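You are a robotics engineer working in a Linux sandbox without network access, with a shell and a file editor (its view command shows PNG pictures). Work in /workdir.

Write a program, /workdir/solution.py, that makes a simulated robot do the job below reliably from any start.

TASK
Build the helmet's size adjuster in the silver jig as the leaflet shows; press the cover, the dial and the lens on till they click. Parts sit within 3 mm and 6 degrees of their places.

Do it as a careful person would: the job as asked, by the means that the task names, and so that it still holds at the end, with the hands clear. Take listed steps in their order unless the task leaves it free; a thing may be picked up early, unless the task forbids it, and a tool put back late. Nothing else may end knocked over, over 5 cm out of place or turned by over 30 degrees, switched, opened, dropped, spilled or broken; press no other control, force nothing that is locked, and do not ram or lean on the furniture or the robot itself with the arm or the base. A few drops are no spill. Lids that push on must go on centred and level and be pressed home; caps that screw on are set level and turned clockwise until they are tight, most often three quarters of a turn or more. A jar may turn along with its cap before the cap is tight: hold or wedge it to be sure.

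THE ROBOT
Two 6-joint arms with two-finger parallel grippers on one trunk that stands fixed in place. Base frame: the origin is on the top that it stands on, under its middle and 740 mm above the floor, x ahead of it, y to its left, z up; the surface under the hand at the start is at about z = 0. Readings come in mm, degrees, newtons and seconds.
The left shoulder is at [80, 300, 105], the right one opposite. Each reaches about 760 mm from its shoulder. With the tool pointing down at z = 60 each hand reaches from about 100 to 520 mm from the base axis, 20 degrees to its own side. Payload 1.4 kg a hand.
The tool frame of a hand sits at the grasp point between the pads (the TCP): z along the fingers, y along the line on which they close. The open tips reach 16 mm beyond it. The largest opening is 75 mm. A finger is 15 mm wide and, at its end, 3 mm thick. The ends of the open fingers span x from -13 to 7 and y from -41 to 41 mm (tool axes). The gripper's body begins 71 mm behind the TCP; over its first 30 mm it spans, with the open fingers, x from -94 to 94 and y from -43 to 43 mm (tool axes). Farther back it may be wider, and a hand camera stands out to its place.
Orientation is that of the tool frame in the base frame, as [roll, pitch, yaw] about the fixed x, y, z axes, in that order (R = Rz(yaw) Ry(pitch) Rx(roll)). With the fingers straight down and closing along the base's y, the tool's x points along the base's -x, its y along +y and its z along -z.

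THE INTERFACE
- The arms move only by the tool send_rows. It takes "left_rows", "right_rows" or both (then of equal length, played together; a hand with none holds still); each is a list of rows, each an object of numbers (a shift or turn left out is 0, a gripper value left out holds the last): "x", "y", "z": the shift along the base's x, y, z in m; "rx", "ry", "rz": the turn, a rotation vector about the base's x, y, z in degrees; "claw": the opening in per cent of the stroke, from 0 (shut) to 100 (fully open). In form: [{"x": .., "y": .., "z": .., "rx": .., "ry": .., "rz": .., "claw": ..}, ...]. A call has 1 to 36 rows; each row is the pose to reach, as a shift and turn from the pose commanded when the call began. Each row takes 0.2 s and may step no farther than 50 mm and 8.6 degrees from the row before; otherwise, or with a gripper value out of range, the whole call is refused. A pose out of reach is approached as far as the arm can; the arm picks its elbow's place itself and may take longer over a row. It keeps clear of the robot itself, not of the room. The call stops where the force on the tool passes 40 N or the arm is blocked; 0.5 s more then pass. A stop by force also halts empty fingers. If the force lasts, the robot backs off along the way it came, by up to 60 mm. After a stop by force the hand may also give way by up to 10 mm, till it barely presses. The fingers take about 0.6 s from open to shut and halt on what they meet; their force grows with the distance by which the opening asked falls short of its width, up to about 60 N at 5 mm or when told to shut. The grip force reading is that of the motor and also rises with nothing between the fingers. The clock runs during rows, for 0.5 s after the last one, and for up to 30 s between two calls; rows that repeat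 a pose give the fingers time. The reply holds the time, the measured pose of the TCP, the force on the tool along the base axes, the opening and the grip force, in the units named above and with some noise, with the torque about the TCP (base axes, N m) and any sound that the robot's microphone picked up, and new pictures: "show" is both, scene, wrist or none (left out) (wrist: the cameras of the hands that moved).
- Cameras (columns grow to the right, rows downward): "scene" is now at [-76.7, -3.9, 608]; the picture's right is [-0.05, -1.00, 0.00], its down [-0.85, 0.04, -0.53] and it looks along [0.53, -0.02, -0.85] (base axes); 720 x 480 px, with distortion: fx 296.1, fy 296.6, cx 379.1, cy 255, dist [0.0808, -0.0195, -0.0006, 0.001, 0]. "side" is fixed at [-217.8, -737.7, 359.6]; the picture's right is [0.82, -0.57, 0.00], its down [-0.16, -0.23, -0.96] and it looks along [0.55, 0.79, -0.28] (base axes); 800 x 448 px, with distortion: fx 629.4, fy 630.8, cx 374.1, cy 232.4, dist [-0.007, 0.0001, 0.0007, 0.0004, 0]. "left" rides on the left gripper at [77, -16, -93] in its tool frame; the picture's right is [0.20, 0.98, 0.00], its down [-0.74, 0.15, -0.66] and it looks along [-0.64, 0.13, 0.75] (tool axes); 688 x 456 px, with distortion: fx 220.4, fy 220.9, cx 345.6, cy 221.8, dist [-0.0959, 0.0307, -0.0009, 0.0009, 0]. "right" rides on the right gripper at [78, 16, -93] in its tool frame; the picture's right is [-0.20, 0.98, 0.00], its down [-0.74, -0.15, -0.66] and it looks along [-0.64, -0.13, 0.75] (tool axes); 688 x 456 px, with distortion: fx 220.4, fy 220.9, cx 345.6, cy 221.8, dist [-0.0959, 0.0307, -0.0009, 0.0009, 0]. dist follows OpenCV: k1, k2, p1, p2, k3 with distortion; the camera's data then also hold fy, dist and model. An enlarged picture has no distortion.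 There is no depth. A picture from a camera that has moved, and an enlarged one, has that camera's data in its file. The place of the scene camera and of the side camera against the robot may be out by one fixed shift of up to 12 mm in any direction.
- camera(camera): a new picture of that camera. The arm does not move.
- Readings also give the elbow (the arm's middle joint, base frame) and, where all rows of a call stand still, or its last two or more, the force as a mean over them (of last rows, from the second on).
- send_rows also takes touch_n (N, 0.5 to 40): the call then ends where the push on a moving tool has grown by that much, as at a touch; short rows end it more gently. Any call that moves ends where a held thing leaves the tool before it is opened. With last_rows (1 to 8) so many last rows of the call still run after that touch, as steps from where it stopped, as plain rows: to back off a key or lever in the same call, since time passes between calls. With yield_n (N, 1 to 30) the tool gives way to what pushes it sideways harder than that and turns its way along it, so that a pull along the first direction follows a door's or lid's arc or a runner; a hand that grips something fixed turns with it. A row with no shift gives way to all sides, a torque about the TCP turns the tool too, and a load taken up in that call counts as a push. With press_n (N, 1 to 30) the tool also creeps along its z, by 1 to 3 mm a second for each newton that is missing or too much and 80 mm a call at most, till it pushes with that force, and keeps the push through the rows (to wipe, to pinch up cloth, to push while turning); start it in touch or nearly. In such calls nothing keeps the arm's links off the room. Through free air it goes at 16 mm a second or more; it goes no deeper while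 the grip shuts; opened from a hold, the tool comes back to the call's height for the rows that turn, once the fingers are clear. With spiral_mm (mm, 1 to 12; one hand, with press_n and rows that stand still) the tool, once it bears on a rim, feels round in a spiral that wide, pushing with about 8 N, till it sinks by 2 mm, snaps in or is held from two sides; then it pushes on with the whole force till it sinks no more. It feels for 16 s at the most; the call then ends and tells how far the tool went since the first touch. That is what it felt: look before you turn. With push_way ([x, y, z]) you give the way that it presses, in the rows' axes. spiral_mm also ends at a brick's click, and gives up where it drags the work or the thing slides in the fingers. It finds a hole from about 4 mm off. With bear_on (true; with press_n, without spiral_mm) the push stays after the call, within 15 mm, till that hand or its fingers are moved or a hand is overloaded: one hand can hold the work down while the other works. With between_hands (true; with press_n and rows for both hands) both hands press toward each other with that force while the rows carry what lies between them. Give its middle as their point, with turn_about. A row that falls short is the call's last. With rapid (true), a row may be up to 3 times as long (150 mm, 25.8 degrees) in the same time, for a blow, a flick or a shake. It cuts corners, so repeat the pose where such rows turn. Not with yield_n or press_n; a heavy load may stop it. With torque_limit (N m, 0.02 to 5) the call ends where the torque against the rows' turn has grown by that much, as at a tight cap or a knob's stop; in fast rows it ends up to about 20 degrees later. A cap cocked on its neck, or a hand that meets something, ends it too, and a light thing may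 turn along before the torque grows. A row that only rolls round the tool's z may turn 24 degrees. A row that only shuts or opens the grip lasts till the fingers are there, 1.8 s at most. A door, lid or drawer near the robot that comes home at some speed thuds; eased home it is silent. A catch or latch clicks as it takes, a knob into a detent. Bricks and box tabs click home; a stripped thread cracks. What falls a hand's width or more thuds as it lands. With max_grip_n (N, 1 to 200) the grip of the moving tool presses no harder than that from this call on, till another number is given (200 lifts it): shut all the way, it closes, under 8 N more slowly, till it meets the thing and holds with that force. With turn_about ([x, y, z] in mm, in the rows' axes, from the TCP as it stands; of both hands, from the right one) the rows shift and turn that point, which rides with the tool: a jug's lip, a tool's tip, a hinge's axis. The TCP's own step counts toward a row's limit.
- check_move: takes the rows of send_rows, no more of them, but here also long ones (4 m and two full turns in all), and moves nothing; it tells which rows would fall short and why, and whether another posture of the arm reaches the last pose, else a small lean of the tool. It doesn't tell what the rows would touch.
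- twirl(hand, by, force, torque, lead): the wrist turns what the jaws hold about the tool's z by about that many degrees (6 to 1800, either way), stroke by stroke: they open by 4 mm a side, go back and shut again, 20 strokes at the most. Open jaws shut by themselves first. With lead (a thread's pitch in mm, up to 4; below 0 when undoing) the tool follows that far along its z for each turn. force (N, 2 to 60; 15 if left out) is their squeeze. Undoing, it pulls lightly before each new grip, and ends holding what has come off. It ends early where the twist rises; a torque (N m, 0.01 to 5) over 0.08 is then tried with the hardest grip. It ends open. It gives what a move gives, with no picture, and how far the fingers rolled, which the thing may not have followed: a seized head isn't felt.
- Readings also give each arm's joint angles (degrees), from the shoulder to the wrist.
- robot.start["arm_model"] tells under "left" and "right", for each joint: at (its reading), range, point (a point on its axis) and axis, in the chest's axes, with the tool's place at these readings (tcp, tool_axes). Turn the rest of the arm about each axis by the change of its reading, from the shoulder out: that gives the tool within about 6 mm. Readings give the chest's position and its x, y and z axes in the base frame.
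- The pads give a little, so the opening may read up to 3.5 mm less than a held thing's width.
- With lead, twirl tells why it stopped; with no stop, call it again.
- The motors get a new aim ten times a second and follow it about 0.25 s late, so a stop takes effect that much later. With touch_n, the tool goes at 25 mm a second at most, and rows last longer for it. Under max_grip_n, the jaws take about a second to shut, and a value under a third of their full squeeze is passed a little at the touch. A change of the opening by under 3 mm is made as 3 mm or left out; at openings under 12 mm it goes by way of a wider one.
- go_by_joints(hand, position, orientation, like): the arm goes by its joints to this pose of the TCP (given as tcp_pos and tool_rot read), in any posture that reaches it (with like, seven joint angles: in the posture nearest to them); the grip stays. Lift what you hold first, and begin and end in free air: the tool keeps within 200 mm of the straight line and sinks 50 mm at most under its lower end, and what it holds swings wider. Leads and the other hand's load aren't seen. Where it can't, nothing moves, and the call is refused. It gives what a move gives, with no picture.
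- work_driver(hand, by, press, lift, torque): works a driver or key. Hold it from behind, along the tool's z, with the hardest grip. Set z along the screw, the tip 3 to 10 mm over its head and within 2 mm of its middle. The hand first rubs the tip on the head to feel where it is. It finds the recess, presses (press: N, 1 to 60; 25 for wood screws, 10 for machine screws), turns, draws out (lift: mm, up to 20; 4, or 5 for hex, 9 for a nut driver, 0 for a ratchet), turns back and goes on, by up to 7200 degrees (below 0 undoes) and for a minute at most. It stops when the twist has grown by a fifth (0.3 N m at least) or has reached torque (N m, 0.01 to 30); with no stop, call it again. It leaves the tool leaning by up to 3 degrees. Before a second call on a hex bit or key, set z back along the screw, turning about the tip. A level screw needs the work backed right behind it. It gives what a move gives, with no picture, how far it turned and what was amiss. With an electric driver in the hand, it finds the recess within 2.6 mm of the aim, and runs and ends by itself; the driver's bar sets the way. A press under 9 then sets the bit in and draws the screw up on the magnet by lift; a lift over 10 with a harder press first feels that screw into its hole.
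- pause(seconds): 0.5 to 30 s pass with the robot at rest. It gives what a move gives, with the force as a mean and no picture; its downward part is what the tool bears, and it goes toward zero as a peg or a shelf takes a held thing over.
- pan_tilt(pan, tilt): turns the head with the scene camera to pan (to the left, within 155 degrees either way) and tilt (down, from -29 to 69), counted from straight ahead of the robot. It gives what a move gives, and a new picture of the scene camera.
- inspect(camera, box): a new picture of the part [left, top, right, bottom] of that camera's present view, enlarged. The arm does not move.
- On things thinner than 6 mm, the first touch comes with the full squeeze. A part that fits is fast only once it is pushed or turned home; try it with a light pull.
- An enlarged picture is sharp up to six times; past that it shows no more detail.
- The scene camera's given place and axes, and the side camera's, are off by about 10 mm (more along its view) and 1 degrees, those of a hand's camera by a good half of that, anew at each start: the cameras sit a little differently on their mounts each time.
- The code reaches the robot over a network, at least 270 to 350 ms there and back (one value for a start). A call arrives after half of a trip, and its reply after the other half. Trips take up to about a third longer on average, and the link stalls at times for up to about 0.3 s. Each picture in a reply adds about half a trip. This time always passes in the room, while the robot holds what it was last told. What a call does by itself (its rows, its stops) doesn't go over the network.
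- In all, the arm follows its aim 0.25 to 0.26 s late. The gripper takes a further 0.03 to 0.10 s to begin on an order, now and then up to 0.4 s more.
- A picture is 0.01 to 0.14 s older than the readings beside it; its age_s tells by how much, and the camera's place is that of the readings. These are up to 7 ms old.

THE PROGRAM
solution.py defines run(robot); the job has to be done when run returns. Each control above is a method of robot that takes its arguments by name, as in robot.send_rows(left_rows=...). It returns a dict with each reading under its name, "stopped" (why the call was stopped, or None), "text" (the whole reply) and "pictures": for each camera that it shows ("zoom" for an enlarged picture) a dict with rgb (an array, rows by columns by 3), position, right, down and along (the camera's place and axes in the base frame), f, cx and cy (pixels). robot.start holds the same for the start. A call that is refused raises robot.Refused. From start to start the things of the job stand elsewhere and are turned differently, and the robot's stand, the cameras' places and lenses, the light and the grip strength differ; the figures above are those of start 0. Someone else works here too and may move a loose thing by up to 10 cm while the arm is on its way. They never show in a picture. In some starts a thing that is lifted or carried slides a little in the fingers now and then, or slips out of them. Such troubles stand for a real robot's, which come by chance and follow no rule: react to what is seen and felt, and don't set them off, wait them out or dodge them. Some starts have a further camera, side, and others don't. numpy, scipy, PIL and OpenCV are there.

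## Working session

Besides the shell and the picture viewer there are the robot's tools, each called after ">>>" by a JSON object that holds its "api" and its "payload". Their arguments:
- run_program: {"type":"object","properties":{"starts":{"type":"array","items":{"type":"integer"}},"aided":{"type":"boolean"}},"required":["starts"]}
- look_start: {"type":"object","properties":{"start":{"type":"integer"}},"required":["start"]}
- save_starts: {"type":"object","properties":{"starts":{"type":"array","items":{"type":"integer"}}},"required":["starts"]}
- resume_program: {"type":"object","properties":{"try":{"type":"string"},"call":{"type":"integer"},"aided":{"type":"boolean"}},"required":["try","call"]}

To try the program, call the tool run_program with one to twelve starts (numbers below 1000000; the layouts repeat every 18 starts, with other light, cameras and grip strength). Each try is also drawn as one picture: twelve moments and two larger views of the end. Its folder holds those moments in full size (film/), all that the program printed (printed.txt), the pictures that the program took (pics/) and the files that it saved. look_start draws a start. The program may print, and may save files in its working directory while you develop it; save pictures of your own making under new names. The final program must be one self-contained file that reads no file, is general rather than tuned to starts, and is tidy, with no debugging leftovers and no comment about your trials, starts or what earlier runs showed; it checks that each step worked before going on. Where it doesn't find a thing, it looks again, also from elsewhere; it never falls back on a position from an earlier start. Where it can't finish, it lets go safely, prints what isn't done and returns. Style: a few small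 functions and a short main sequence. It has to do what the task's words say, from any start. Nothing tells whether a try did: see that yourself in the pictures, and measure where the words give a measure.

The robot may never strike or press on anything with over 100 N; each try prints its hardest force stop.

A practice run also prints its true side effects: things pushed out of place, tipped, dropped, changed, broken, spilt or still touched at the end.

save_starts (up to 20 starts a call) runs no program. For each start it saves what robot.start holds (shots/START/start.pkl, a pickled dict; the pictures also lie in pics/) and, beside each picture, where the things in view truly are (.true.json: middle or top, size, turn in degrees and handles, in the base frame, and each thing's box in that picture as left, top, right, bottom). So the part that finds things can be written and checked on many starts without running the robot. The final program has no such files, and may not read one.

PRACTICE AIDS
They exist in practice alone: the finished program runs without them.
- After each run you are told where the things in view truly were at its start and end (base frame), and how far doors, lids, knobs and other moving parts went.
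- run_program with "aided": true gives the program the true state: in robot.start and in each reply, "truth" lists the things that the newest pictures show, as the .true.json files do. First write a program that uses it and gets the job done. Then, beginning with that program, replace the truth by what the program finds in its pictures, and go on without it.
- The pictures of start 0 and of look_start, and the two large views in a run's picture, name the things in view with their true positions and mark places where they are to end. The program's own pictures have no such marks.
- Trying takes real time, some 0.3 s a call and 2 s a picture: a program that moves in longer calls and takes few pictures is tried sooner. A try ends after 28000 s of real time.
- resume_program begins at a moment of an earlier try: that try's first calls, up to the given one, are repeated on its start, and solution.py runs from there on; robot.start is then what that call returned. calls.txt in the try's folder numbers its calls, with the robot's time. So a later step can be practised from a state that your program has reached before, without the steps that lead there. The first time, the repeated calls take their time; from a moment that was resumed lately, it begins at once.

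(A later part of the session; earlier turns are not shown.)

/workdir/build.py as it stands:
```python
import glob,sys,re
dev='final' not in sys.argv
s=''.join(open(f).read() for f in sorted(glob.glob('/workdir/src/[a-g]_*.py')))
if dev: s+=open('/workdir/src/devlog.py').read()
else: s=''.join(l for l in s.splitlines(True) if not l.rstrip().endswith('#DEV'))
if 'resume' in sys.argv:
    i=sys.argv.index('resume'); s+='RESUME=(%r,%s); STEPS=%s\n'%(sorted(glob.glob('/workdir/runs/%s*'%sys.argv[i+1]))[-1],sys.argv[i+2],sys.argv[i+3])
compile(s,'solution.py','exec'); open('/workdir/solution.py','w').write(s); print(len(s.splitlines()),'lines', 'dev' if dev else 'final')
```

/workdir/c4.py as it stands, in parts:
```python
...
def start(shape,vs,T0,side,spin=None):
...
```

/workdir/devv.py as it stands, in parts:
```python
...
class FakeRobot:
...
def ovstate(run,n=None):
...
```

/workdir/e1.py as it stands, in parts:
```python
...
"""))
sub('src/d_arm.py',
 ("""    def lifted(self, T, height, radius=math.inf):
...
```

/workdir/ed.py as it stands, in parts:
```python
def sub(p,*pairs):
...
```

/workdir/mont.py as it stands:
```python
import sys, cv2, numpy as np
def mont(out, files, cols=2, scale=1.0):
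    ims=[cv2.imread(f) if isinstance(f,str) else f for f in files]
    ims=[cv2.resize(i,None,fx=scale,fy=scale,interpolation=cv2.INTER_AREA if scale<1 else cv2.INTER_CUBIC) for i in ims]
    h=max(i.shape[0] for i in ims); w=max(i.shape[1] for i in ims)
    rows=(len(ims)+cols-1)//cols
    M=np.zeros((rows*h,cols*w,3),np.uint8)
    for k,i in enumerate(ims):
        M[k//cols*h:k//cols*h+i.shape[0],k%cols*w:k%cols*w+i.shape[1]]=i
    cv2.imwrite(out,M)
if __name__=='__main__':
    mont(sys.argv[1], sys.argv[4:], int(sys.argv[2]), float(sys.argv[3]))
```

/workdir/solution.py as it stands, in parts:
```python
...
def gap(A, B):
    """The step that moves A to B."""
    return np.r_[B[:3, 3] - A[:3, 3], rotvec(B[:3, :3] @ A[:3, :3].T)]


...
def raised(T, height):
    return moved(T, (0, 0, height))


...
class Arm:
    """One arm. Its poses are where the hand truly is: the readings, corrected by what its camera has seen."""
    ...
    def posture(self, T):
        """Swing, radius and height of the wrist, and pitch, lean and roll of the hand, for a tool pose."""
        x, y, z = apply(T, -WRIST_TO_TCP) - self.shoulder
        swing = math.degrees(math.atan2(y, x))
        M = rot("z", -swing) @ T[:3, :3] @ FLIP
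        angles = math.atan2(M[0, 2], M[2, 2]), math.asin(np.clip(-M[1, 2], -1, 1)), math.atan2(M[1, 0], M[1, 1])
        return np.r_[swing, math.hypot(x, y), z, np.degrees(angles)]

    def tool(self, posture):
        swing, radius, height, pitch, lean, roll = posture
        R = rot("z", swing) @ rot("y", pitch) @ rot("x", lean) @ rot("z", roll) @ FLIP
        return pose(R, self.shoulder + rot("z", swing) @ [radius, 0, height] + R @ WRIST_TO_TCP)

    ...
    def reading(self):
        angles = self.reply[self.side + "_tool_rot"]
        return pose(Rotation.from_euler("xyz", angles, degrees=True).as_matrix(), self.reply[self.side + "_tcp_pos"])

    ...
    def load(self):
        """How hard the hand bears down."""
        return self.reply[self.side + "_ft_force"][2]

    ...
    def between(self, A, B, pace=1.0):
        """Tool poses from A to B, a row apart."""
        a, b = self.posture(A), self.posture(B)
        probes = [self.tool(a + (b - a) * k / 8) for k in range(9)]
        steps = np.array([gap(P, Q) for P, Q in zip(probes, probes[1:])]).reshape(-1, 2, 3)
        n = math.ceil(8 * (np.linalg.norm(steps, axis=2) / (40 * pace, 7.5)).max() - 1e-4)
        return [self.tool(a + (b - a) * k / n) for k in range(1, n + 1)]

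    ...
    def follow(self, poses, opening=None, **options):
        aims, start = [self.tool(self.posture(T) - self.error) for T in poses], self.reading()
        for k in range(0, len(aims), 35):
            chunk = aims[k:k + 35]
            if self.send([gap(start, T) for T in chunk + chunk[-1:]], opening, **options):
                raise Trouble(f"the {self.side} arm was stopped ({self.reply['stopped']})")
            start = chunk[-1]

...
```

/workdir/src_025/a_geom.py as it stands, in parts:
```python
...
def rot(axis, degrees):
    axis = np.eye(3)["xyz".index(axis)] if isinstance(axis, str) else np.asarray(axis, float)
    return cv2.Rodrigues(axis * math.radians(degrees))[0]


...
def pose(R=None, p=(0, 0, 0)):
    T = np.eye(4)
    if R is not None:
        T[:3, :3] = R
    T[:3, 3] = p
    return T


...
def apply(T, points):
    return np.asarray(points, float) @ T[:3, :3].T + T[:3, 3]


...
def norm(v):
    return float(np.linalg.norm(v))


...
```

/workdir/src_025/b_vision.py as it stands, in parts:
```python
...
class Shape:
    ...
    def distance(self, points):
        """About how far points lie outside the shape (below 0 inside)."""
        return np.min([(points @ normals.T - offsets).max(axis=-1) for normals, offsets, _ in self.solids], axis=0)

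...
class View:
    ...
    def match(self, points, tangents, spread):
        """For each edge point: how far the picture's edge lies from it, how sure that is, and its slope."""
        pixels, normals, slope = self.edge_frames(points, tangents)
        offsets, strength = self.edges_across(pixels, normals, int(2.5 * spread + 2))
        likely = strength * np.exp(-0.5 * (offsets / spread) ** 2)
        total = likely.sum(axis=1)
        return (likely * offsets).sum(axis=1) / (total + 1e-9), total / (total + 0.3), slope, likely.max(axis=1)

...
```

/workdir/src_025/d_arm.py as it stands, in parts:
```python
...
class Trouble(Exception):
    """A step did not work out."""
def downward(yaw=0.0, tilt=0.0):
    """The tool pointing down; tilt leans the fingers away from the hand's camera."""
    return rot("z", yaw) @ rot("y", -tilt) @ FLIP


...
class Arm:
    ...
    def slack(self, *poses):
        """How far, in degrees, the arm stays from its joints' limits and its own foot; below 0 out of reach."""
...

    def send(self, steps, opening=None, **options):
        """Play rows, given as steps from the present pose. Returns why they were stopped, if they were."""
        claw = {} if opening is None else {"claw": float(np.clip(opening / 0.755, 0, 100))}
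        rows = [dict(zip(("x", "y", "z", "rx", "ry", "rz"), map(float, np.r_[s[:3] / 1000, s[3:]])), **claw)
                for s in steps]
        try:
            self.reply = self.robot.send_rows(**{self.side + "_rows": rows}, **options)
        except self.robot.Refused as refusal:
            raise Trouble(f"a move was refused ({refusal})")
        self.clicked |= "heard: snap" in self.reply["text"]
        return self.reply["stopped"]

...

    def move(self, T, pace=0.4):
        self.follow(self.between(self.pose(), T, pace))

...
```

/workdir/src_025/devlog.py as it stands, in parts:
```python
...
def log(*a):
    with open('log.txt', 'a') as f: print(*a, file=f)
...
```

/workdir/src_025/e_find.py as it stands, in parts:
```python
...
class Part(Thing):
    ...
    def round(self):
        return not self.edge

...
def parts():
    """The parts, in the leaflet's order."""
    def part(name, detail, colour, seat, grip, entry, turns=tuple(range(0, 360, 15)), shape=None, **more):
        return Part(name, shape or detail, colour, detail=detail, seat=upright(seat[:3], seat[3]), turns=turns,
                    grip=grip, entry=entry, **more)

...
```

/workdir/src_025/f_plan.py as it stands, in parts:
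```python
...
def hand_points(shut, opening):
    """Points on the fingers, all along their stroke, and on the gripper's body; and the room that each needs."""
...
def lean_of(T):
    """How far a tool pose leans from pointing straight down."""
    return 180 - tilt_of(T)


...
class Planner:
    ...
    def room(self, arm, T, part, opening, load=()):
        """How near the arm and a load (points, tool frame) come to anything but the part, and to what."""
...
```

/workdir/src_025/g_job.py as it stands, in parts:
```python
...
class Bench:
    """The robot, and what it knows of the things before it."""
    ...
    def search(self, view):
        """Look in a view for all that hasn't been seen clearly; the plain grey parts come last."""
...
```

View /workdir/v/a.png

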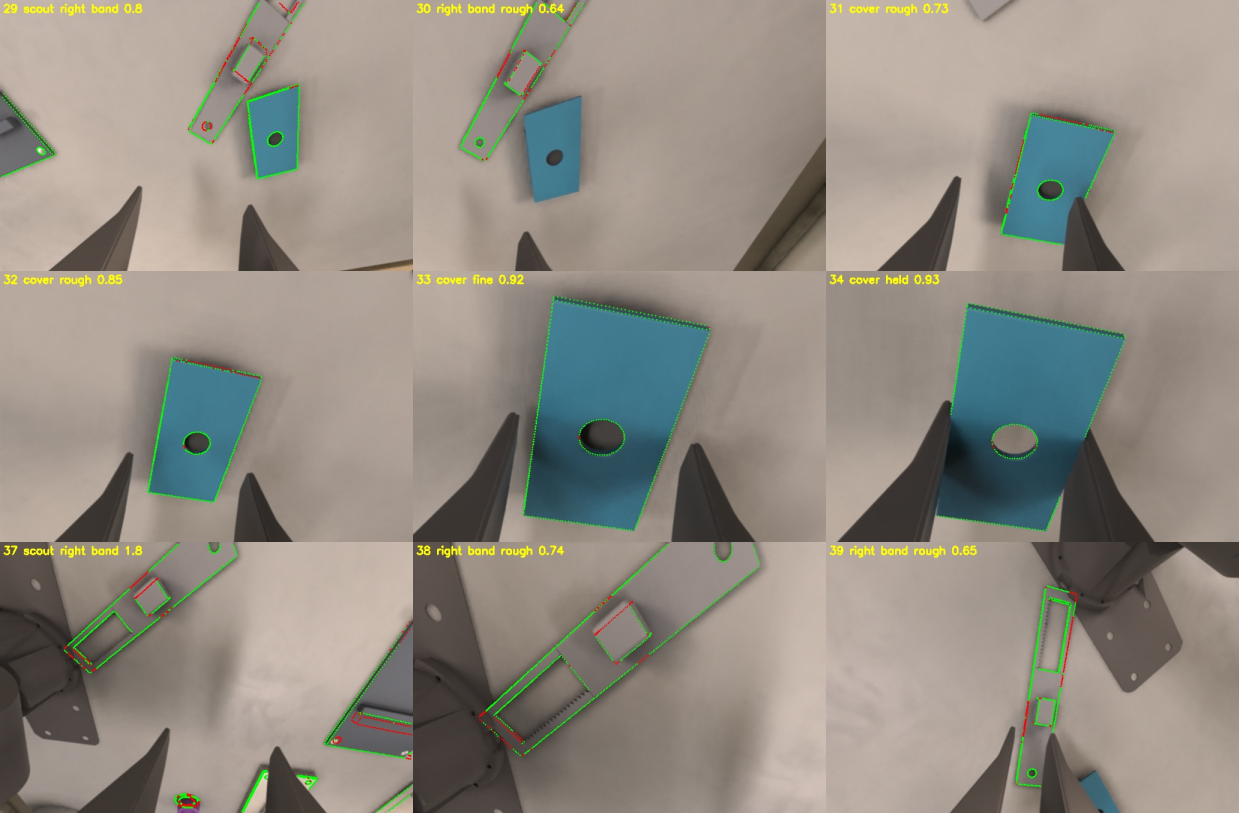

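```bash
cd /workdir && cat > t41.py <<'E'
import glob,re,numpy as np
rows=[]
for f in sorted(glob.glob('runs/02[2-5]*/log.txt')+glob.glob('runs/01[89]*/log.txt')):
    L=open(f).read().split('\n')
    for i,l in enumerate(L):
        m=re.match(r'\s+go room (-?\d+|inf) \[(.*?)\]',l)
        if m:
            g=np.array(m[2].split(),float); rows.append((float(m[1]),np.linalg.norm(g[:3]),np.linalg.norm(g[3:]),f.split('/')[1],L[i-1][:90],l[:90]))
r=np.array([x[:3] for x in rows]); print(len(r),np.percentile(r[:,0],[0,.5,1,2,5,10,50]),np.percentile(r[:,1],[50,90,99,99.5,100]),np.percentile(r[:,2],[50,90,99,99.5,100]))
for x in rows:
    if (x[0]<12 or x[1]>11) and 'start209' not in x[3]: print(x[3],re.sub(' +',' ',x[4]),'|',re.sub(' +',' ',x[5]))
E
python t41.py
```

```text
1975 [-15.     0.87   8.    21.    23.    24.    31.  ] [  3.48425028   6.37102556  12.04229054  26.39310689 486.81258201] [ 0.6         0.99498744  1.51913834  1.80554701 90.33460024]
018_start61  go room 26 [-1.9 -0.6 2.2 -0.5 0.0 0.0] F [-0.1, -1.7, 0.0] open 29.7 |  go room 32 [-0.4 2.0 17.4 0.3 0.2 -0.0] F [-0.6, -1.4, 0.7] open 47.2
018_start71  plan ratchet ring right cost 12 tilt 0 lean 23 room 4.6 [-11.3 389.9 59.2 9.2 20.8 - |  go room 30 [ -2.1 1.3 -11.5 1.5 -1.3 -0.4] F [-0.3, -0.6, -0.1] open 21.1
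022_start76  error left [ 0.1 0.4 -2.4 0.4 0.6 -2.7] |  go room -7 [-0.4 0.8 0.8 -0.2 -0.4 -0.1] F [0.0, 1.0, 1.8] open 43.0
022_start76  seating 3 None |  go room -5 [-0.2 -1.0 4.6 -0.2 -0.7 -0.1] F [0.6, 0.4, 0.6] open 31.0
022_start76  spot [340.0 120.0 0.0] -100 0 |  go room 35 [-176.9 97.6 51.4 0.5 1.5 -88.2] F [0.7, 1.3, -1.6] open 38.2
024_start84  spot [280.0 210.0 0.0] 180 0 |  go room 33 [ 0.3 2.0 10.9 1.0 -0.4 0.1] F [-2.7, 1.3, -0.1] open 38.1
025_start108  seating 17 None |  go room 25 [-0.1 4.0 12.2 0.7 0.1 0.7] F [0.3, 1.1, -0.7] open 13.0
025_start110  #37 scout right band 0.0 None |  go room -2 [-1.5 1.6 0.8 -0.3 -0.2 0.0] F [1.0, -0.3, 1.2] open 74.5
025_start110  #41 scout right band 0.0 None |  go room -15 [-462.7 -39.7 0.4 -0.7 -0.1 90.2] F [-0.2, -1.8, -0.4] open 75.
025_start110  #42 scout right band 0.0 None |  go room -5 [-281.7 149.4 39.2 -1.0 -1.9 -59.7] F [-0.4, -2.0, -2.3] open 75.1
025_start110  #44 right band rough 0.52 [-23.5 9.1 13.8 -0.9 6.6 0.6] at [ 296.3 -347.5 28.5 |  go room 1 [-461.4 149.8 40.7 -2.1 -0.6 30.2] F [-0.4, -2.2, -1.5] open 75.1 
025_start110  #46 right band rough 0.50 [11.7 -5.8 1.6 4.5 4.3 1.2] at [ 290.1 -344.4 21.9] tilt |  go room 14 [-279.8 340.8 41.0 -2.4 0.7 90.3] F [-1.1, -2.9, -1.8] open 75.1
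025_start92  spot [220.0 240.0 0.0] -160 0 |  go room 6 [ 2.9 0.1 1.3 -0.3 0.2 0.2] F [0.6, 0.0, 0.8] open 13.0
```

```bash
cd /workdir && grep -n "go room 35 \[-176" -B14 -A10 runs/022_start76/log.txt | cut -c1-200 | sed -e 's/  */ /g'; awk '{print}' runs/022_start76/trace.txt | python3 -c "
import sys,re
import numpy as np
for l in sys.stdin:
    a,w=[np.array(x.split(),float) for x in re.findall(r'(?:ask|went) \[(.*?)\]',l)]
    if np.linalg.norm(a[:3]-w[:3])>30: print(re.sub(' +',' ',l[:300]))
"; grep -n "go room -7" -B6 -A14 runs/022_start76/log.txt | cut -c1-300 | sed -e 's/  */ /g'
```

```text
112- open F [-0.8, -0.3, 1.1] open 22.2
113- #45 jig 0.71 [-0.2 0.1 0.2 0.0 0.1 0.1] at [240.6 10.1 0.2] tilt 0
114- #46 pinion seated 0.62 [ 0.3 -0.2 0.7 0.1 -0.1 0.1] at [241.5 10.3 15.2] tilt 0
115-== cover t=237
116- snapshot call 149
117- plan cover left cost 74 tilt 32 lean 32 room 5.7 [-21.8 251.0 31.5 31.3 -7.6 11.9]
118- go room 26 [ 2.2 1.5 7.4 0.3 -0.5 -0.7] F [-0.4, 0.5, 0.1] open 49.2
119- #47 cover rough 0.99 [-3.8 4.5 -1.9 0.9 0.1 -0.1] at [156.1 228.9 -2.7] tilt 1
120- #48 cover fine 0.94 [-0.0 -1.3 0.0 -0.2 0.3 -0.2] at [156.1 227.6 -2.7] tilt 1
121- grasp [-0.5 0.2 -0.7 -0.1 -0.3 0.0] F [-1.5, 1.0, 0.5] open 49.2
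122- shut F [0.0, 0.4, 1.0] open 38.2
123- #49 cover held 0.96 [ 0.1 0.2 0.1 0.3 -0.2 -0.1] at [155.7 227.1 22.3] tilt 1
124- seating inf None
125- spot [340.0 120.0 0.0] -100 0
126: go room 35 [-176.9 97.6 51.4 0.5 1.5 -88.2] F [0.7, 1.3, -1.6] open 38.2
127- open F [0.4, 0.6, 0.6] open 49.2
128- snapshot call 164
129- plan cover left cost 70 tilt 0 lean 0 room -5.4 [-46.5 272.8 80.8 0.0 -0.0 -59.1]
130- go room 27 [ 0.9 -1.0 6.3 0.8 0.4 0.0] F [-0.6, -0.7, 1.3] open 49.2
131- #50 cover rough 0.31 [-17.3 -19.6 11.4 7.5 18.0 1.9] at [242.5 125.0 11.4] tilt 19
132-TROUBLE the cover isn't where it seemed to be
133- go room 48 [ 1.2 1.0 1.2 0.3 0.1 -0.4] F [-0.7, 1.6, 0.7] open 57.2
134- stand 0.90 [ -3.2 -16.1 7.7 0.1 -0.5 0.0]
135- #51 search leaflet 5.5 (453,-56,-1 t1); jig 5.7 (241,10,0 t0); rail tray 4.2 (321,290,-1 t1); peg tray 5.0 (304,-269,1 t0); cover 4.7 (334,122,-1 t1); ratchet ring 3.5 (304,-269,15 t4); spacer 2
136- snapshot call 175
2 l 19 ask [-456.6 208.2 2.1 1.0 -0.2 120.0] went [-0.0 0.0 0.0 0.0 -0.0 0.0] at [-58.3 505.2 117.9] F [-0.4, 0.5, 0.3] M [0.0, -0.02, -0.01] J [-120.0, 2.1, 0.0, 104.1, 74.0, 89.9, 0.0] op 75.0 

3 r 19 ask [-453.1 -208.0 -5.0 -2.7 -1.1 -119.9] went [-0.0 -0.0 -0.0 -0.0 -0.0 -0.0] at [ -57.8 -505.9 118.3] F [-0.7, -1.3, -0.1] M [0.02, -0.03, -0.02] J [-119.8, 2.3, 0.0, 103.9, 74.2, 89.9, -0.1] op 75.0 

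160 l 20 ask [179.7 -96.4 8.0 -1.2 -0.7 88.0] went [ 0.6 -0.2 57.2 0.1 -0.0 -0.1] at [164.5 220.9 99.4] F [0.7, 1.3, -1.6] M [-0.05, -0.03, -0.01] J [22.7, 6.5, 0.0, 117.5, 87.4, 82.7, 15.4] op 38.2 

161 l 16 ask [179.1 -96.2 -70.2 -1.3 -0.8 88.0] went [104.9 -73.7 -65.8 15.0 6.9 82.3] at [269.4 147.2 33.6] F [-11.8, 9.9, 10.0] M [-0.07, 0.26, -0.6] J [9.2, 14.5, 0.0, 122.6, 61.3, 61.8, 86.5] op 38.2 

162 l 3 ask [0.0 0.0 7.0 0.0 0.0 0.0] went [ 62.5 -17.6 1.7 -4.0 -13.9 4.3] at [331.9 129.6 35.3] F [-1.7, 0.7, -0.4] M [0.09, 0.06, -0.06] J [9.6, 14.3, 0.0, 120.8, 46.5, 59.3, 91.4] op 38.2 

6- snapshot call 9
7- plan housing left cost 5 tilt 0 lean 0 room 5.9 [-109.1 187.7 80.6 0.2 -0.2 -39.1]
8- go room 59 [ 0.1 -1.9 1.8 -0.6 -0.1 0.3] F [-1.9, 0.2, -1.2] open 75.0
9- calibrate left 0.96 [ 2.7 1.5 -8.3 0.8 -0.1 -0.5]
10- #2 jig 0.73 [-3.9 -4.3 2.1 -0.7 0.3 2.6] at [237.0 5.6 2.1] tilt 1
11- error left [ 0.1 0.4 -2.4 0.4 0.6 -2.7]
12: go room -7 [-0.4 0.8 0.8 -0.2 -0.4 -0.1] F [0.0, 1.0, 1.8] open 43.0
13- #3 housing rough 0.65 [-3.9 -6.3 0.9 -2.2 -0.7 0.2] at [ 31.8 140.6 1.2] tilt 2
14- #4 housing fine 0.63 [-0.3 -0.1 0.2 -0.6 -0.2 -0.1] at [ 31.5 140.5 1.4] tilt 3
15- grasp [-0.4 -0.4 -0.4 0.2 -0.0 -0.2] F [-0.3, 0.4, 0.7] open 43.0
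16- shut F [-1.4, -0.6, 1.6] open 31.0
17- #5 housing held 0.63 [-0.8 -0.6 0.8 0.6 0.2 0.1] at [ 32.0 140.5 27.1] tilt 2
18- seating 3 None
19- go room -5 [-0.2 -1.0 4.6 -0.2 -0.7 -0.1] F [0.6, 0.4, 0.6] open 31.0
20- #6 jig 0.70 [-0.1 -1.8 0.4 -0.2 -0.0 0.3] at [240.7 8.2 0.4] tilt 0
21- #7 housing held 0.60 [-0.0 -0.0 -0.0 0.1 0.2 0.0] at [240.3 11.2 33.8] tilt 0
22- probe [0.0 0.0 0.0]
23- #8 jig 0.70 [-0.2 -0.3 -0.0 -0.1 0.1 -0.1] at [240.6 9.6 -0.0] tilt 0
24- #9 housing held 0.61 [-0.0 0.0 0.1 0.0 0.2 0.0] at [241.6 11.1 21.5] tilt 0
25- ready [ 0.5 -1.9 9.1 0.2 -0.4 -0.4] F [2.7, -2.8, 0.9] open 31.0
26- down 4 [-0.1 0.3 5.2 0.4 -0.1 -0.1] F [0.6, -1.3, 0.7] open 31.0
```

```bash
cd /workdir && ls; head -50 c8.py; grep -l check_move *.py; cat t24.py
```

```text
an1.py
avg.py
build.py
c1.py
c2.py
c3.py
c4.py
c5.py
c6.py
c7.py
c8.py
crop.py
devv.py
e1.py
e2.py
ed.py
exp1.py
exp2.py
exp3.py
exp4.py
exp5.py
exp6.py
expcover.txt
gb.py
jig2.pkl
jig3.pkl
jigposes.pkl
lg.sh
mkpano.py
mont.py
ov.py
panos
par.sh
pics
q.py
rect.py
reg0.py
runs
shots
show.py
shp0.py
solution.py
src
src_014
src_017
src_022
src_024
src_025
start0
stats.py
t1.py
t2.py
t20.py
t21.py
t22.py
t23.py
t24.py
t25.py
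t26.py
t27.py
t28.py
t29.py
t3.py
t30.py
t31.py
t32.py
t33.py
t34.py
t35.py
t36.py
t37.py
t38.py
t39.py
t4.py
t40.py
t41.py
t5.py
t6.py
t7.py
v
worlds
exec(open('devv.py').read())
F=finger_shape(75); out={'left':[],'right':[]}
P=pickle.load(open('runs/005_start12/pics.pkl','rb'))
for i in (0,4):
    p=P[i]; M=inv(readpose(p['reading'],p['cam']))@campose(p); v=View(p,M)
    t0=time.time(); T,sh=locate(F,v,np.eye(4),18,[7,7,7,.6,.6,.6]); print(gap(M,inv(T)@M),sh,time.time()-t0)
for k in range(18):
    s=pickle.load(open('shots/%d/start.pkl'%k,'rb'))
    for side in out:
        p=undist(s['pictures'][side]); M=inv(readpose(s,side))@campose(p)
        p=dict(p,rgb=cv2.resize(p['rgb'],None,fx=2,fy=2,interpolation=cv2.INTER_CUBIC),f=p['f']*2,cx=p['cx']*2+.5,cy=p['cy']*2+.5)
        v=View(p,M); T,sh=locate(finger_shape(s[side+'_opening']),v,np.eye(4),18,[7,7,7,1,1,1])
        g=gap(M,inv(T)@M); out[side].append(np.r_[g,sh,(inv(T)@M)[:3,3],M[:3,3]])
for side in out:
    a=np.array(out[side]); print(side); print(a[:6]); print('mean',a.mean(0),'\nsd',a.std(0), a[:,6].min())
exp1.py
from devv import *
k=int(sys.argv[1]); name=sys.argv[2]
r=FakeRobot(k); r.pan_tilt=lambda **kw:None; b=Bench(r); W=pickle.load(open('worlds/%d.pkl'%k,'rb'))
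for t in b.things: t.pose=W[t.name]; print(t.name,t.pose[:3,3],round(yaw_of(t.pose)),round(tilt_of(t.pose)), t.pose[:3,2])
P,J=b.planner,b.jig.pose
part=[p for p in b.parts if p.name==name][0]
for p in b.parts[:b.parts.index(part)]: p.pose=J@p.seat; p.fitted=True
for arm,grasp,later,bl in P.grasps(part,part.pose,J):
    rows=[]
    for turn in part.turns:
        T=part.pose@upright((0,0,0),turn)@grasp
        sl=arm.slack(T, backed(T, 40), raised(T, 22))
        rm=P.room(arm,T,part,part.grip[2]+GAP)
        if sl>-35 and rm[0]>-30: print(arm.side,turn,'tilt %.0f'%lean_of(grasp),'later %.0f'%later,'lean %.0f'%lean_of(T),'slack %.1f'%sl,arm.joints(T),'room %.1f'%rm[0],rm[1] and rm[1].name)
```

```bash
cd /workdir && grep -n -B3 -A3 check_move exp1.py; ls runs | head -8; grep -rl "check_move" runs/*/solution.py | head; grep -h -i -m5 -A3 "check\|fall short\|would" runs/001*/printed.txt | cut -c1-400 | head -30; python -c "
import pickle
s=pickle.load(open('shots/0/start.pkl','rb')); print(s['arm_model']['left'])"
```

```text
5-    print(os.getcwd(), os.listdir('.'), os.cpu_count())
6-    log = []
7-    cmd = {s: down([400, 297 * SIGN[s], 120]) for s in SIGN}
8:    print(robot.check_move(left_rows=[{"x": 0.5}])['text'])
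9:    print(robot.check_move(right_rows=[{"z": 0.5}])['text'])
10-    def go(side, T, tag='', **kw):
11-        t0 = time.time()
12-        r = robot.send_rows(**{side + '_rows': rows_between(cmd[side], T, **kw)})
002_start0
003_start12
004_start12
005_start12
006_start12
007_start12
008_start18
008_start19
runs/003_start12/solution.py
runs/016_start12/solution.py
{'at': [0.35, 25.6, 0.0, 75.81, 79.33, 89.57, 0.32], 'range': [[-148.0, 173.0], [-88.0, 118.0], [0.0, 0.0], [2.0, 175.0], [-88.0, 88.0], [2.0, 178.0], [-118.0, 118.0]], 'point': [[60.0, 300.0, -40.9], [80.0, 299.9, 0.0], [80.0, 299.9, 0.0], [194.1, 299.2, 238.1], [446.1, 297.6, 248.5], [484.6, 297.4, 174.0], [444.7, 297.4, 139.2]], 'axis': [[0.0, 0.0, -1.0], [0.0061, 1.0, 0.0], [0.0, 0.0, 0.0], [0.0061, 1.0, 0.0], [0.0061, 1.0, 0.0], [0.9999, -0.0061, -0.0129], [0.013, 0.0074, 0.9999]], 'slides': [False, False, False, False, False, False, False], 'tcp': [399.0, 296.4, 8.8], 'tool_axes': [[-0.9999, 0.0006, 0.013], [0.0005, 1.0, -0.0074], [-0.013, -0.0074, -0.9999]]}grep: runs/001*/printed.txt: No such file or directory
```

```bash
cd /workdir && head -c 1500 runs/003_start12/printed.txt; echo; ls runs/016_start12; cat runs/016_start12/printed.txt | cut -c1-300 | head -20; grep -n -B25 -A25 check_move runs/016_start12/solution.py | tail -70
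```

```text
/workdir/runs/003_start12 ['.link', 'solution.py', 'printed.txt', 'pics'] 2
left hand would fall short: row 1 (row 1: joint 4 at its end (1 is at the shoulder); short by 444.0 mm and 0.0 degrees; no clear posture reaches the last pose from here)
right hand would fall short: row 1 (row 1: joint 4 at its end (1 is at the shoulder); short by 474.0 mm and 0.0 degrees; no clear posture reaches the last pose from here)
 left cmd [350. 200. 100.] err [-2.3 -0.6 -7.3] [0.13 1.43 0.41] dq [ 0.01  1.01  0.57 -0.2  -0.38  0.39] [5.2, -1.2, 1.7] None 1.38
clock: 2.4
left_tcp_pos: [347.7, 199.4, 92.7]
left_tool_rot: [-179.4, -1.3, 150.4]
left_ft_force: [5.2, -1.2, 1.7]
left_wrist_torque: [-0.02, 0.05, 0.02]
left_opening: 75.0
left_gripper_force: 0.2
left_joint angles: [20.4, 18.3, 0.0, 90.9, 72.2, 89.6, -9.3]
left_elbow: [156.1, 264.0, 356.0]
right_tcp_pos: [399.7, -296.8, 119.2]
right_tool_rot: [179.5, -1.5, -178.9]
right_ft_force: [1.3, -0.5, 0.6]
right_wrist_torque: [0.01, 0.01, 0.0]
right_opening: 75.0
right_gripper_force: 0.0
right_joint angles: [0.4, 26.6, 0.0, 73.3, 81.6, 89.5, -0.7]
right_elbow: [198.1, -299.2, 341.0]
left joints allow a turn about the tool's z of: [110.0, -130.0]
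chest position: [-0.0, 0.3, 104.9]
chest axes: [[1.0, 0.0, 0.0], [0.0, 1.0, 0.0], [0.0, 0.0, 1.0]]
head pan, tilt: [-0.7, 54.6]
[-20.39  18.28  90.88  72.22  -0.38  -9.21] [-20.4  18.3  90.9  72.2  -0.4  -9.3]
 left cmd [355.  20.  70.] err [-1.9  0.  -6.2] [ 0.07  0.92 -0.1 ] dq [ 0.04  0.43  0.81 -0.52
calls.txt
cm.pkl
film
film.png
pics
printed.txt
solution.py
{'stopped': None, 'text': "right hand would fall short: row 18, 19, 20, 21, 22, 23, 24, 25, 26, 27, 28, 29, 30, 31, 32, 33, 34, 35, 36 (row 18: the arm would meet the robot's body; short by 5.0 mm and 0.0 degrees; no clear posture reaches the last pose from here)", 'right hand would fall short': "ro
735-    def press(self, force, rows=8, **options):
736-        return self.send([np.zeros(6)] * rows, press_n=force, push_way=[0, 0, -1], **options)
737-
738-    def ease(self):
739-        """Take back a push, till the hand barely presses."""
740-        for _ in range(6):
741-            if self.load() > 2.5:
742-                self.send([np.r_[0, 0, 0.7 * self.load() * k, 0, 0, 0] for k in (0.5, 1, 1)])
743-
744-    def grip(self, opening):
745-        self.send([np.zeros(6)] * 3, opening)
746-
747-import pickle
748-def run(robot):
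749-    arm=Arm(robot,'right'); out=[]
750-    def rows(steps): return [dict(zip(("x", "y", "z", "rx", "ry", "rz"), map(float, np.r_[s[:3] / 1000, s[3:]]))) for s in steps]
751-    arm.follow(arm.between(arm.pose(),arm.tool([45,300,150,0,0,0])))
752-    first=True
753-    for z in (8,45):
754-      for pitch in (-16,0,16,32):
755-        for roll in (0,35,70,100):
756-          for lean in ((0,) if roll<60 else (-16,0,16)):
757-            Ts=[]
758-            for r in range(270,90,-5):
759-                T=arm.tool([45,r,0,pitch,lean,roll]); T=raised(T,z-T[2,3]); Ts.append(T)
760:            r=robot.check_move(right_rows=rows([gap(arm.reading(),T) for T in Ts]))
761-            if first: print(r); first=False
762-            out.append((z,pitch,lean,roll,Ts,r['text']))
763-    pickle.dump(out,open('cm.pkl','wb'))
```

```bash
cd /workdir && cat > t42.py <<'E'
from devv import *
b=ovstate('025_start92',111); P=b.planner; arm=b.arms[0]; part=b.parts[2]
place=part.pose[:3,3]*(1,1,0); print(place)
for yaw in range(0,360,30):
    out=[]
    for back in range(0,250,60):
        T=pose(downward(yaw), place + rot("z", yaw) @ (-back, 0, 95)); r=P.room(arm,T,None,75)
        out.append('%5.0f/%4.0f %-6s'%(arm.slack(T),r[0],r[1].name[:5] if r[1] else ''))
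    print(yaw,*out)
E
python t42.py
```

```text
[167.18 404.26   0.  ]
0     7/  17 robot     -5/   4 robot    -12/  -7 robot    -12/  -6 robot    -13/  17 robot 
30    -1/  17 robot    -18/  17 robot    -31/ -38 robot    -36/ -35 robot    -27/ -10 robot 
60    -1/  17 robot    -17/  17 robot    -30/ -38 robot    -35/ -35 robot    -27/ -10 robot 
90     7/  17 robot     -5/   4 robot    -12/  -3 robot    -12/  -2 robot    -14/  17 robot 
120     5/  27 robot     -0/  26 robot      1/  28 robot     -8/  40 robot    -21/  58 left  
150    -1/  27 robot      3/  27 robot    -12/  48 robot    -24/  70 rail     -32/  65 left  
180    -8/  15 robot    -23/  22 robot    -33/  71 right    -40/  70 rail     -44/  70 rail  
210   -43/  15 robot    -50/  37 robot    -54/  73 cover    -56/  70 rail     -57/  78 rail  
240   -41/  15 robot    -49/  36 robot    -52/  72 cover    -55/  72 cover    -56/  82       
270    -7/  15 robot    -21/  22 robot    -32/  71 right    -39/  72 cover    -43/  82       
300    -0/  28 robot      3/  28 robot    -11/  46 robot    -23/  72 cover    -31/  82       
330     6/  27 robot      0/  24 robot      1/  27 robot     -6/  37 robot    -20/  71 robot 
```

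```bash
cd /workdir && python build.py >/dev/null && cat >> solution.py <<'E'

def run(robot):
    left, arm = Arm(robot,'left'), Arm(robot,'right'); out=[]
    def rows(steps, claw): return [dict(zip(("x", "y", "z", "rx", "ry", "rz"), map(float, np.r_[s[:3] / 1000, s[3:]])), claw=claw) for s in steps]
    left.follow(left.between(left.pose(), left.tool([120,280,180,0,0,0])))
    arm.follow(arm.between(arm.pose(),arm.tool([50,420,150,0,0,0])))
    print(robot.check_move(right_rows=rows([np.r_[0,0,10,0,0,0]], 50)))
    rng = np.random.default_rng(0)
    for k in range(100000):
        if len(out) >= 700: break
        mast = len(out) % 3 == 2
        centre = np.array((0,0,0) if mast else (60,300,0), float)
        way = rot('z', rng.uniform(-100, 100) if mast else rng.uniform(-120, 20))[:, 0]
        R = downward(rng.uniform(0, 360), rng.choice([0, 0, 16, -16, 28, -28, 40, 40, 50]))
        z = rng.choice([18, 18, 45, 70])
        Ts = [pose(R, centre + way * r + (0, 0, z)) for r in range(200, 39, -5)]
        Ts = list(itertools.takewhile(lambda T: arm.slack(T) > 1, Ts))
        if len(Ts) < 18: continue
        lead = [arm.tool((arm.posture(arm.pose()) + arm.posture(Ts[0])) / 2), raised(Ts[0], 20)]
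        r = robot.check_move(right_rows=rows([gap(arm.reading(), T) for T in lead + Ts], 65))
        out.append((mast, lead + Ts, r['text']))
    pickle.dump(out,open('cm.pkl','wb'))
E
```

```text
(no output)
```

>>> {"api": "run_program", "payload": {"starts": [12]}}

```text
start 12: the program ran to its end; ended at 219 s after 703 calls; force stops 0; side effects: none; picture: runs/026_start12/film.png
truly, at the start (base frame, mm): adjuster housing middle [450.0, 62.0, 13.0], turned -133.0 degrees; toothed band middle [286.0, 303.0, 7.0], turned -147.0 degrees; toothed band middle [233.0, -34.0, 7.0], turned 124.0 degrees; pinion middle [231.0, -240.0, 12.0], turned -160.0 degrees; ratchet ring middle [405.0, -270.0, 18.0], turned -94.0 degrees; brass spacer middle [405.0, -330.0, 17.0], turned -90.0 degrees; lamp board middle [356.0, -365.0, 5.0], turned 52.0 degrees; adjuster cover middle [590.0, 258.0, 5.0], turned 55.0 degrees; ribbed dial middle [302.0, -328.0, 10.0], turned 69.0 degrees; lamp lens middle [478.0, -321.0, 6.0], turned -25.0 degrees; leaflet middle [631.0, -107.0, 133.0], turned -85.0 degrees
truly, at the end (base frame, mm): adjuster housing middle [450.0, 62.0, 13.0], turned -133.0 degrees; toothed band middle [286.0, 303.0, 7.0], turned -147.0 degrees; toothed band middle [233.0, -34.0, 7.0], turned 124.0 degrees; pinion middle [231.0, -240.0, 12.0], turned -160.0 degrees; ratchet ring middle [405.0, -270.0, 18.0], turned -94.0 degrees; brass spacer middle [405.0, -330.0, 17.0], turned -90.0 degrees; lamp board middle [356.0, -365.0, 5.0], turned 52.0 degrees; adjuster cover middle [590.0, 258.0, 5.0], turned 55.0 degrees; ribbed dial middle [302.0, -328.0, 10.0], turned 69.0 degrees; lamp lens middle [478.0, -321.0, 6.0],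 turned -25.0 degrees; leaflet middle [631.0, -107.0, 133.0], turned -85.0 degrees
{'stopped': None, 'text': 'every row is in reach', 'every row is in reach': '', 'pictures': {}}
```

```bash
cd /workdir && cat > t43.py <<'E'
from devv import *
import re,collections
out=pickle.load(open('runs/026_start12/cm.pkl','rb'))
r=FakeRobot(12); r.pan_tilt=lambda **k:None; b=Bench(r); P=b.planner; arm=b.arms[1]
why=collections.Counter(); res={0:[],1:[]}
for mast,Ts,text in out:
    m=re.search(r'\(row (\d+): ([^;]*);',text)
    if not m: why['ok']+=1; res[mast].append((Ts[-1],True)); continue
    k=int(m[1])-1; why[(mast,m[2],k<3)]+=1
    if k>=3: res[mast]+= [(Ts[k],False),(Ts[k-1],True)]
print(why)
def parts_room(T):
    pts,mar=hand_points(0,49); d=b.stand.distance(apply(T,pts)+(0,0,3))-mar
    bones=arm.bones(T); limbs=np.linspace(bones[1:-1],bones[2:],4).reshape(-1,3)
    return d[mar==0].min(), d[mar>0].min(), (b.stand.distance(limbs)-50).min(), b.stand.distance(apply(T,[(77,16,-93)])).min()
for mast in 0,1:
    for ok in False,True:
        a=np.array([parts_room(T) for T,o in res[mast] if o==ok]); m=a[:,:3].min(1)
        print(mast,ok,len(a),np.percentile(m,[0,5,25,50,75,95,100]))
    a=np.array([(*parts_room(T),T[2,3],lean_of(T),arm.posture(T)[3],arm.posture(T)[5]) for T,o in res[mast] if not o])
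    print(a[np.argsort(-a[:,:3].min(1))[:25]].round())
pickle.dump(res,open('v/res.pkl','wb'))
E
python t43.py
```

```text
Counter({(False, "the arm would meet the robot's body", False): 323, (True, "the arm would meet the robot's body", False): 159, (False, "the arm would meet the robot's body", True): 118, (True, "the arm would meet the robot's body", True): 65, (False, 'the arm would meet the other arm', False): 19, 'ok': 14, (True, 'the arm would meet the other arm', True): 2})
0 False 342 [-39.78 -20.36  -8.52   3.38  16.04  29.98  38.65]
0 True 349 [-36.79 -20.11  -6.63   6.11  17.5   31.66  39.56]
[[  48.   39.   49.   98.   70.   50.  -24.   58.]
 [  34.   42.   49.   96.   18.   28.   -1.   87.]
 [  40.   34.   55.   81.   70.   16.   -0.  -92.]
 [  47.   33.   45.   90.   70.   40.   -4.   83.]
 [  33.   36.   48.   83.   18.    0.    0. -105.]
 [  39.   33.   35.  116.   18.    0.    0.   74.]
 [  32.   34.   52.   92.   18.    0.    0.  -98.]
 [  31.   33.   63.   95.   45.   50.  -48.   15.]
 [  31.   33.   40.   68.   45.   50.  -24.   58.]
 [  39.   31.   51.   80.   70.    0.    0.  -99.]
 [  45.   31.   47.  102.   70.   40.  -13.   69.]
 [  31.   32.   54.  110.   18.    0.    0.   98.]
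 [  31.   30.   53.   70.   45.   50.  -50.    5.]
 [  30.   37.   45.   76.   45.   40.    3.   95.]
 [  30.   37.   43.  133.   45.    0.    0.  101.]
 [  30.   36.   55.   85.   45.    0.    0.  -89.]
 [  30.   32.   44.  121.   45.    0.    0.  110.]
 [  30.   37.   55.   87.   45.    0.    0.  -95.]
 [  30.   43.   51.   98.   18.   16.    1.   93.]
 [  30.   42.   46.  108.   45.   16.   -3.  -99.]
 [  29.   38.   52.   81.   45.   28.   -4.  -99.]
 [  29.   31.   69.   70.   45.   28.    3.  -83.]
 [  29.   40.   55.   82.   18.   16.    0.  -90.]
 [  29.   37.   42.   89.   45.   28.   -4.   82.]
 [  29.   31.   34.   89.   45.   28.   -2.  -86.]]
1 False 159 [-39.12 -33.15 -28.3  -14.65  -4.36   1.16  20.37]
1 True 166 [-41.49 -32.11 -26.08 -11.13  -1.4    5.97  16.58]
[[  30.   20.   53.  119.   45.   40.    3.   95.]
 [  11.    7.   30.   48.   18.   16.    3. -101.]
 [   9.    4.   12.   78.   18.   40.  -39.   10.]
 [   9.    4.   18.   53.   18.   28.   28.    9.]
 [  42.    3.   12.  144.   18.   16.    5.   73.]
 [   3.    4.    8.   82.   45.   40.  -36.   25.]
 [   3.    2.   24.   93.   18.   50.  -34.   43.]
 [   2.   23.   36.   88.   45.   50.  -29.   51.]
 [   1.    6.   12.  107.   45.   40.  -27.   45.]
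 [  39.    1.   28.   38.   18.   40.  -36.   23.]
 [   9.    1.    9.   80.   45.   50.  -36.   40.]
 [  10.    1.    7.   82.   18.    0.    0.   54.]
 [   9.    1.    6.   79.   18.   16.  -15.  -22.]
 [  11.    1.   13.   71.   18.   16.   14.   30.]
 [   1.    3.   17.   75.   70.    0.    0.    3.]
 [   6.    0.    6.  102.   18.    0.    0.   28.]
 [  10.    0.    5.   82.   18.   16.  -16.   -1.]
 [   9.    0.    5.   81.   18.   16.  -14.  -28.]
 [   5.   -0.    5.   54.   18.   28.  -27.   12.]
 [   5.   -1.   21.   47.   18.   28.   25.  -27.]
 [   5.   -1.    4.  105.   18.    0.    0.   49.]
 [  -1.    6.   18.   43.   18.   50.  -48.   13.]
 [  -1.   15.   16.  130.   45.   40.   -6.   80.]
 [   4.   -1.    7.   63.   18.   16.  -16.    4.]
 [   5.   -1.    6.   57.   18.   16.  -16.   10.]]
```

```bash
cd /workdir && cat ed.py && cat > p1.py <<'E'
from ed import sub
sub('src/d_arm.py',
(('    def send(self, steps, opening=None, **options):','    def move(self, T, pace=0.4):'),
'''    def call(self, control, steps, opening, **options):
        """Hand rows, given as steps from the present pose, to one of the robot's controls."""
        claw = {} if opening is None else {"claw": float(np.clip(opening / 0.755, 0, 100))}
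        rows = [dict(zip(("x", "y", "z", "rx", "ry", "rz"), map(float, np.r_[s[:3] / 1000, s[3:]])), **claw)
                for s in steps]
        try:
            return control(**{self.side + "_rows": rows}, **options)
        except self.robot.Refused as refusal:
            raise Trouble(f"a move was refused ({refusal})")

    def send(self, steps, opening=None, **options):
        """Play rows. Returns why they were stopped, if they were."""
        self.reply = self.call(self.robot.send_rows, steps, opening, **options)
        self.clicked |= "heard: snap" in self.reply["text"]
        return self.reply["stopped"]

    def aims(self, poses):
        return [self.tool(self.posture(T) - self.error) for T in poses]

    def can_follow(self, poses, opening=None):
        """Whether the robot finds the way through these poses within reach and clear of itself."""
        steps = [gap(self.reading(), T) for T in self.aims(poses[::-1 - len(poses) // 36][::-1])]
        text = self.call(self.robot.check_move, steps, opening)["text"]  #DEV
        if "fall short" in text: log("  CHECK", len(steps), self.posture(poses[-1]), text[:260])  #DEV
        return "fall short" not in text  #DEV
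        return "fall short" not in self.call(self.robot.check_move, steps, opening)["text"]

    def follow(self, poses, opening=None, **options):
        aims, start = self.aims(poses), self.reading()
        for k in range(0, len(aims), 35):
            chunk = aims[k:k + 35]
            if self.send([gap(start, T) for T in chunk + chunk[-1:]], opening, **options):
                raise Trouble(f"the {self.side} arm was stopped ({self.reply['stopped']})")
            start = chunk[-1]
            if norm(gap(start, self.reading())) > 40:
                raise Trouble(f"the {self.side} arm was held up")

'''))
E
python - <<'E'
import inspect,ed
print(inspect.getsource(ed))
E
```

```text
def sub(p,*pairs):
    s=open(p).read()
    for a,b in pairs:
        if isinstance(a,tuple):
            i=s.index(a[0]); j=s.index(a[1],i) if a[1] else len(s); s=s[:i]+b+s[j:]
        else:
            assert s.count(a)==1,(p,a,s.count(a)); s=s.replace(a,b)
    open(p,'w').write(s)
def sub(p,*pairs):
    s=open(p).read()
    for a,b in pairs:
        if isinstance(a,tuple):
            i=s.index(a[0]); j=s.index(a[1],i) if a[1] else len(s); s=s[:i]+b+s[j:]
        else:
            assert s.count(a)==1,(p,a,s.count(a)); s=s.replace(a,b)
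    open(p,'w').write(s)
```

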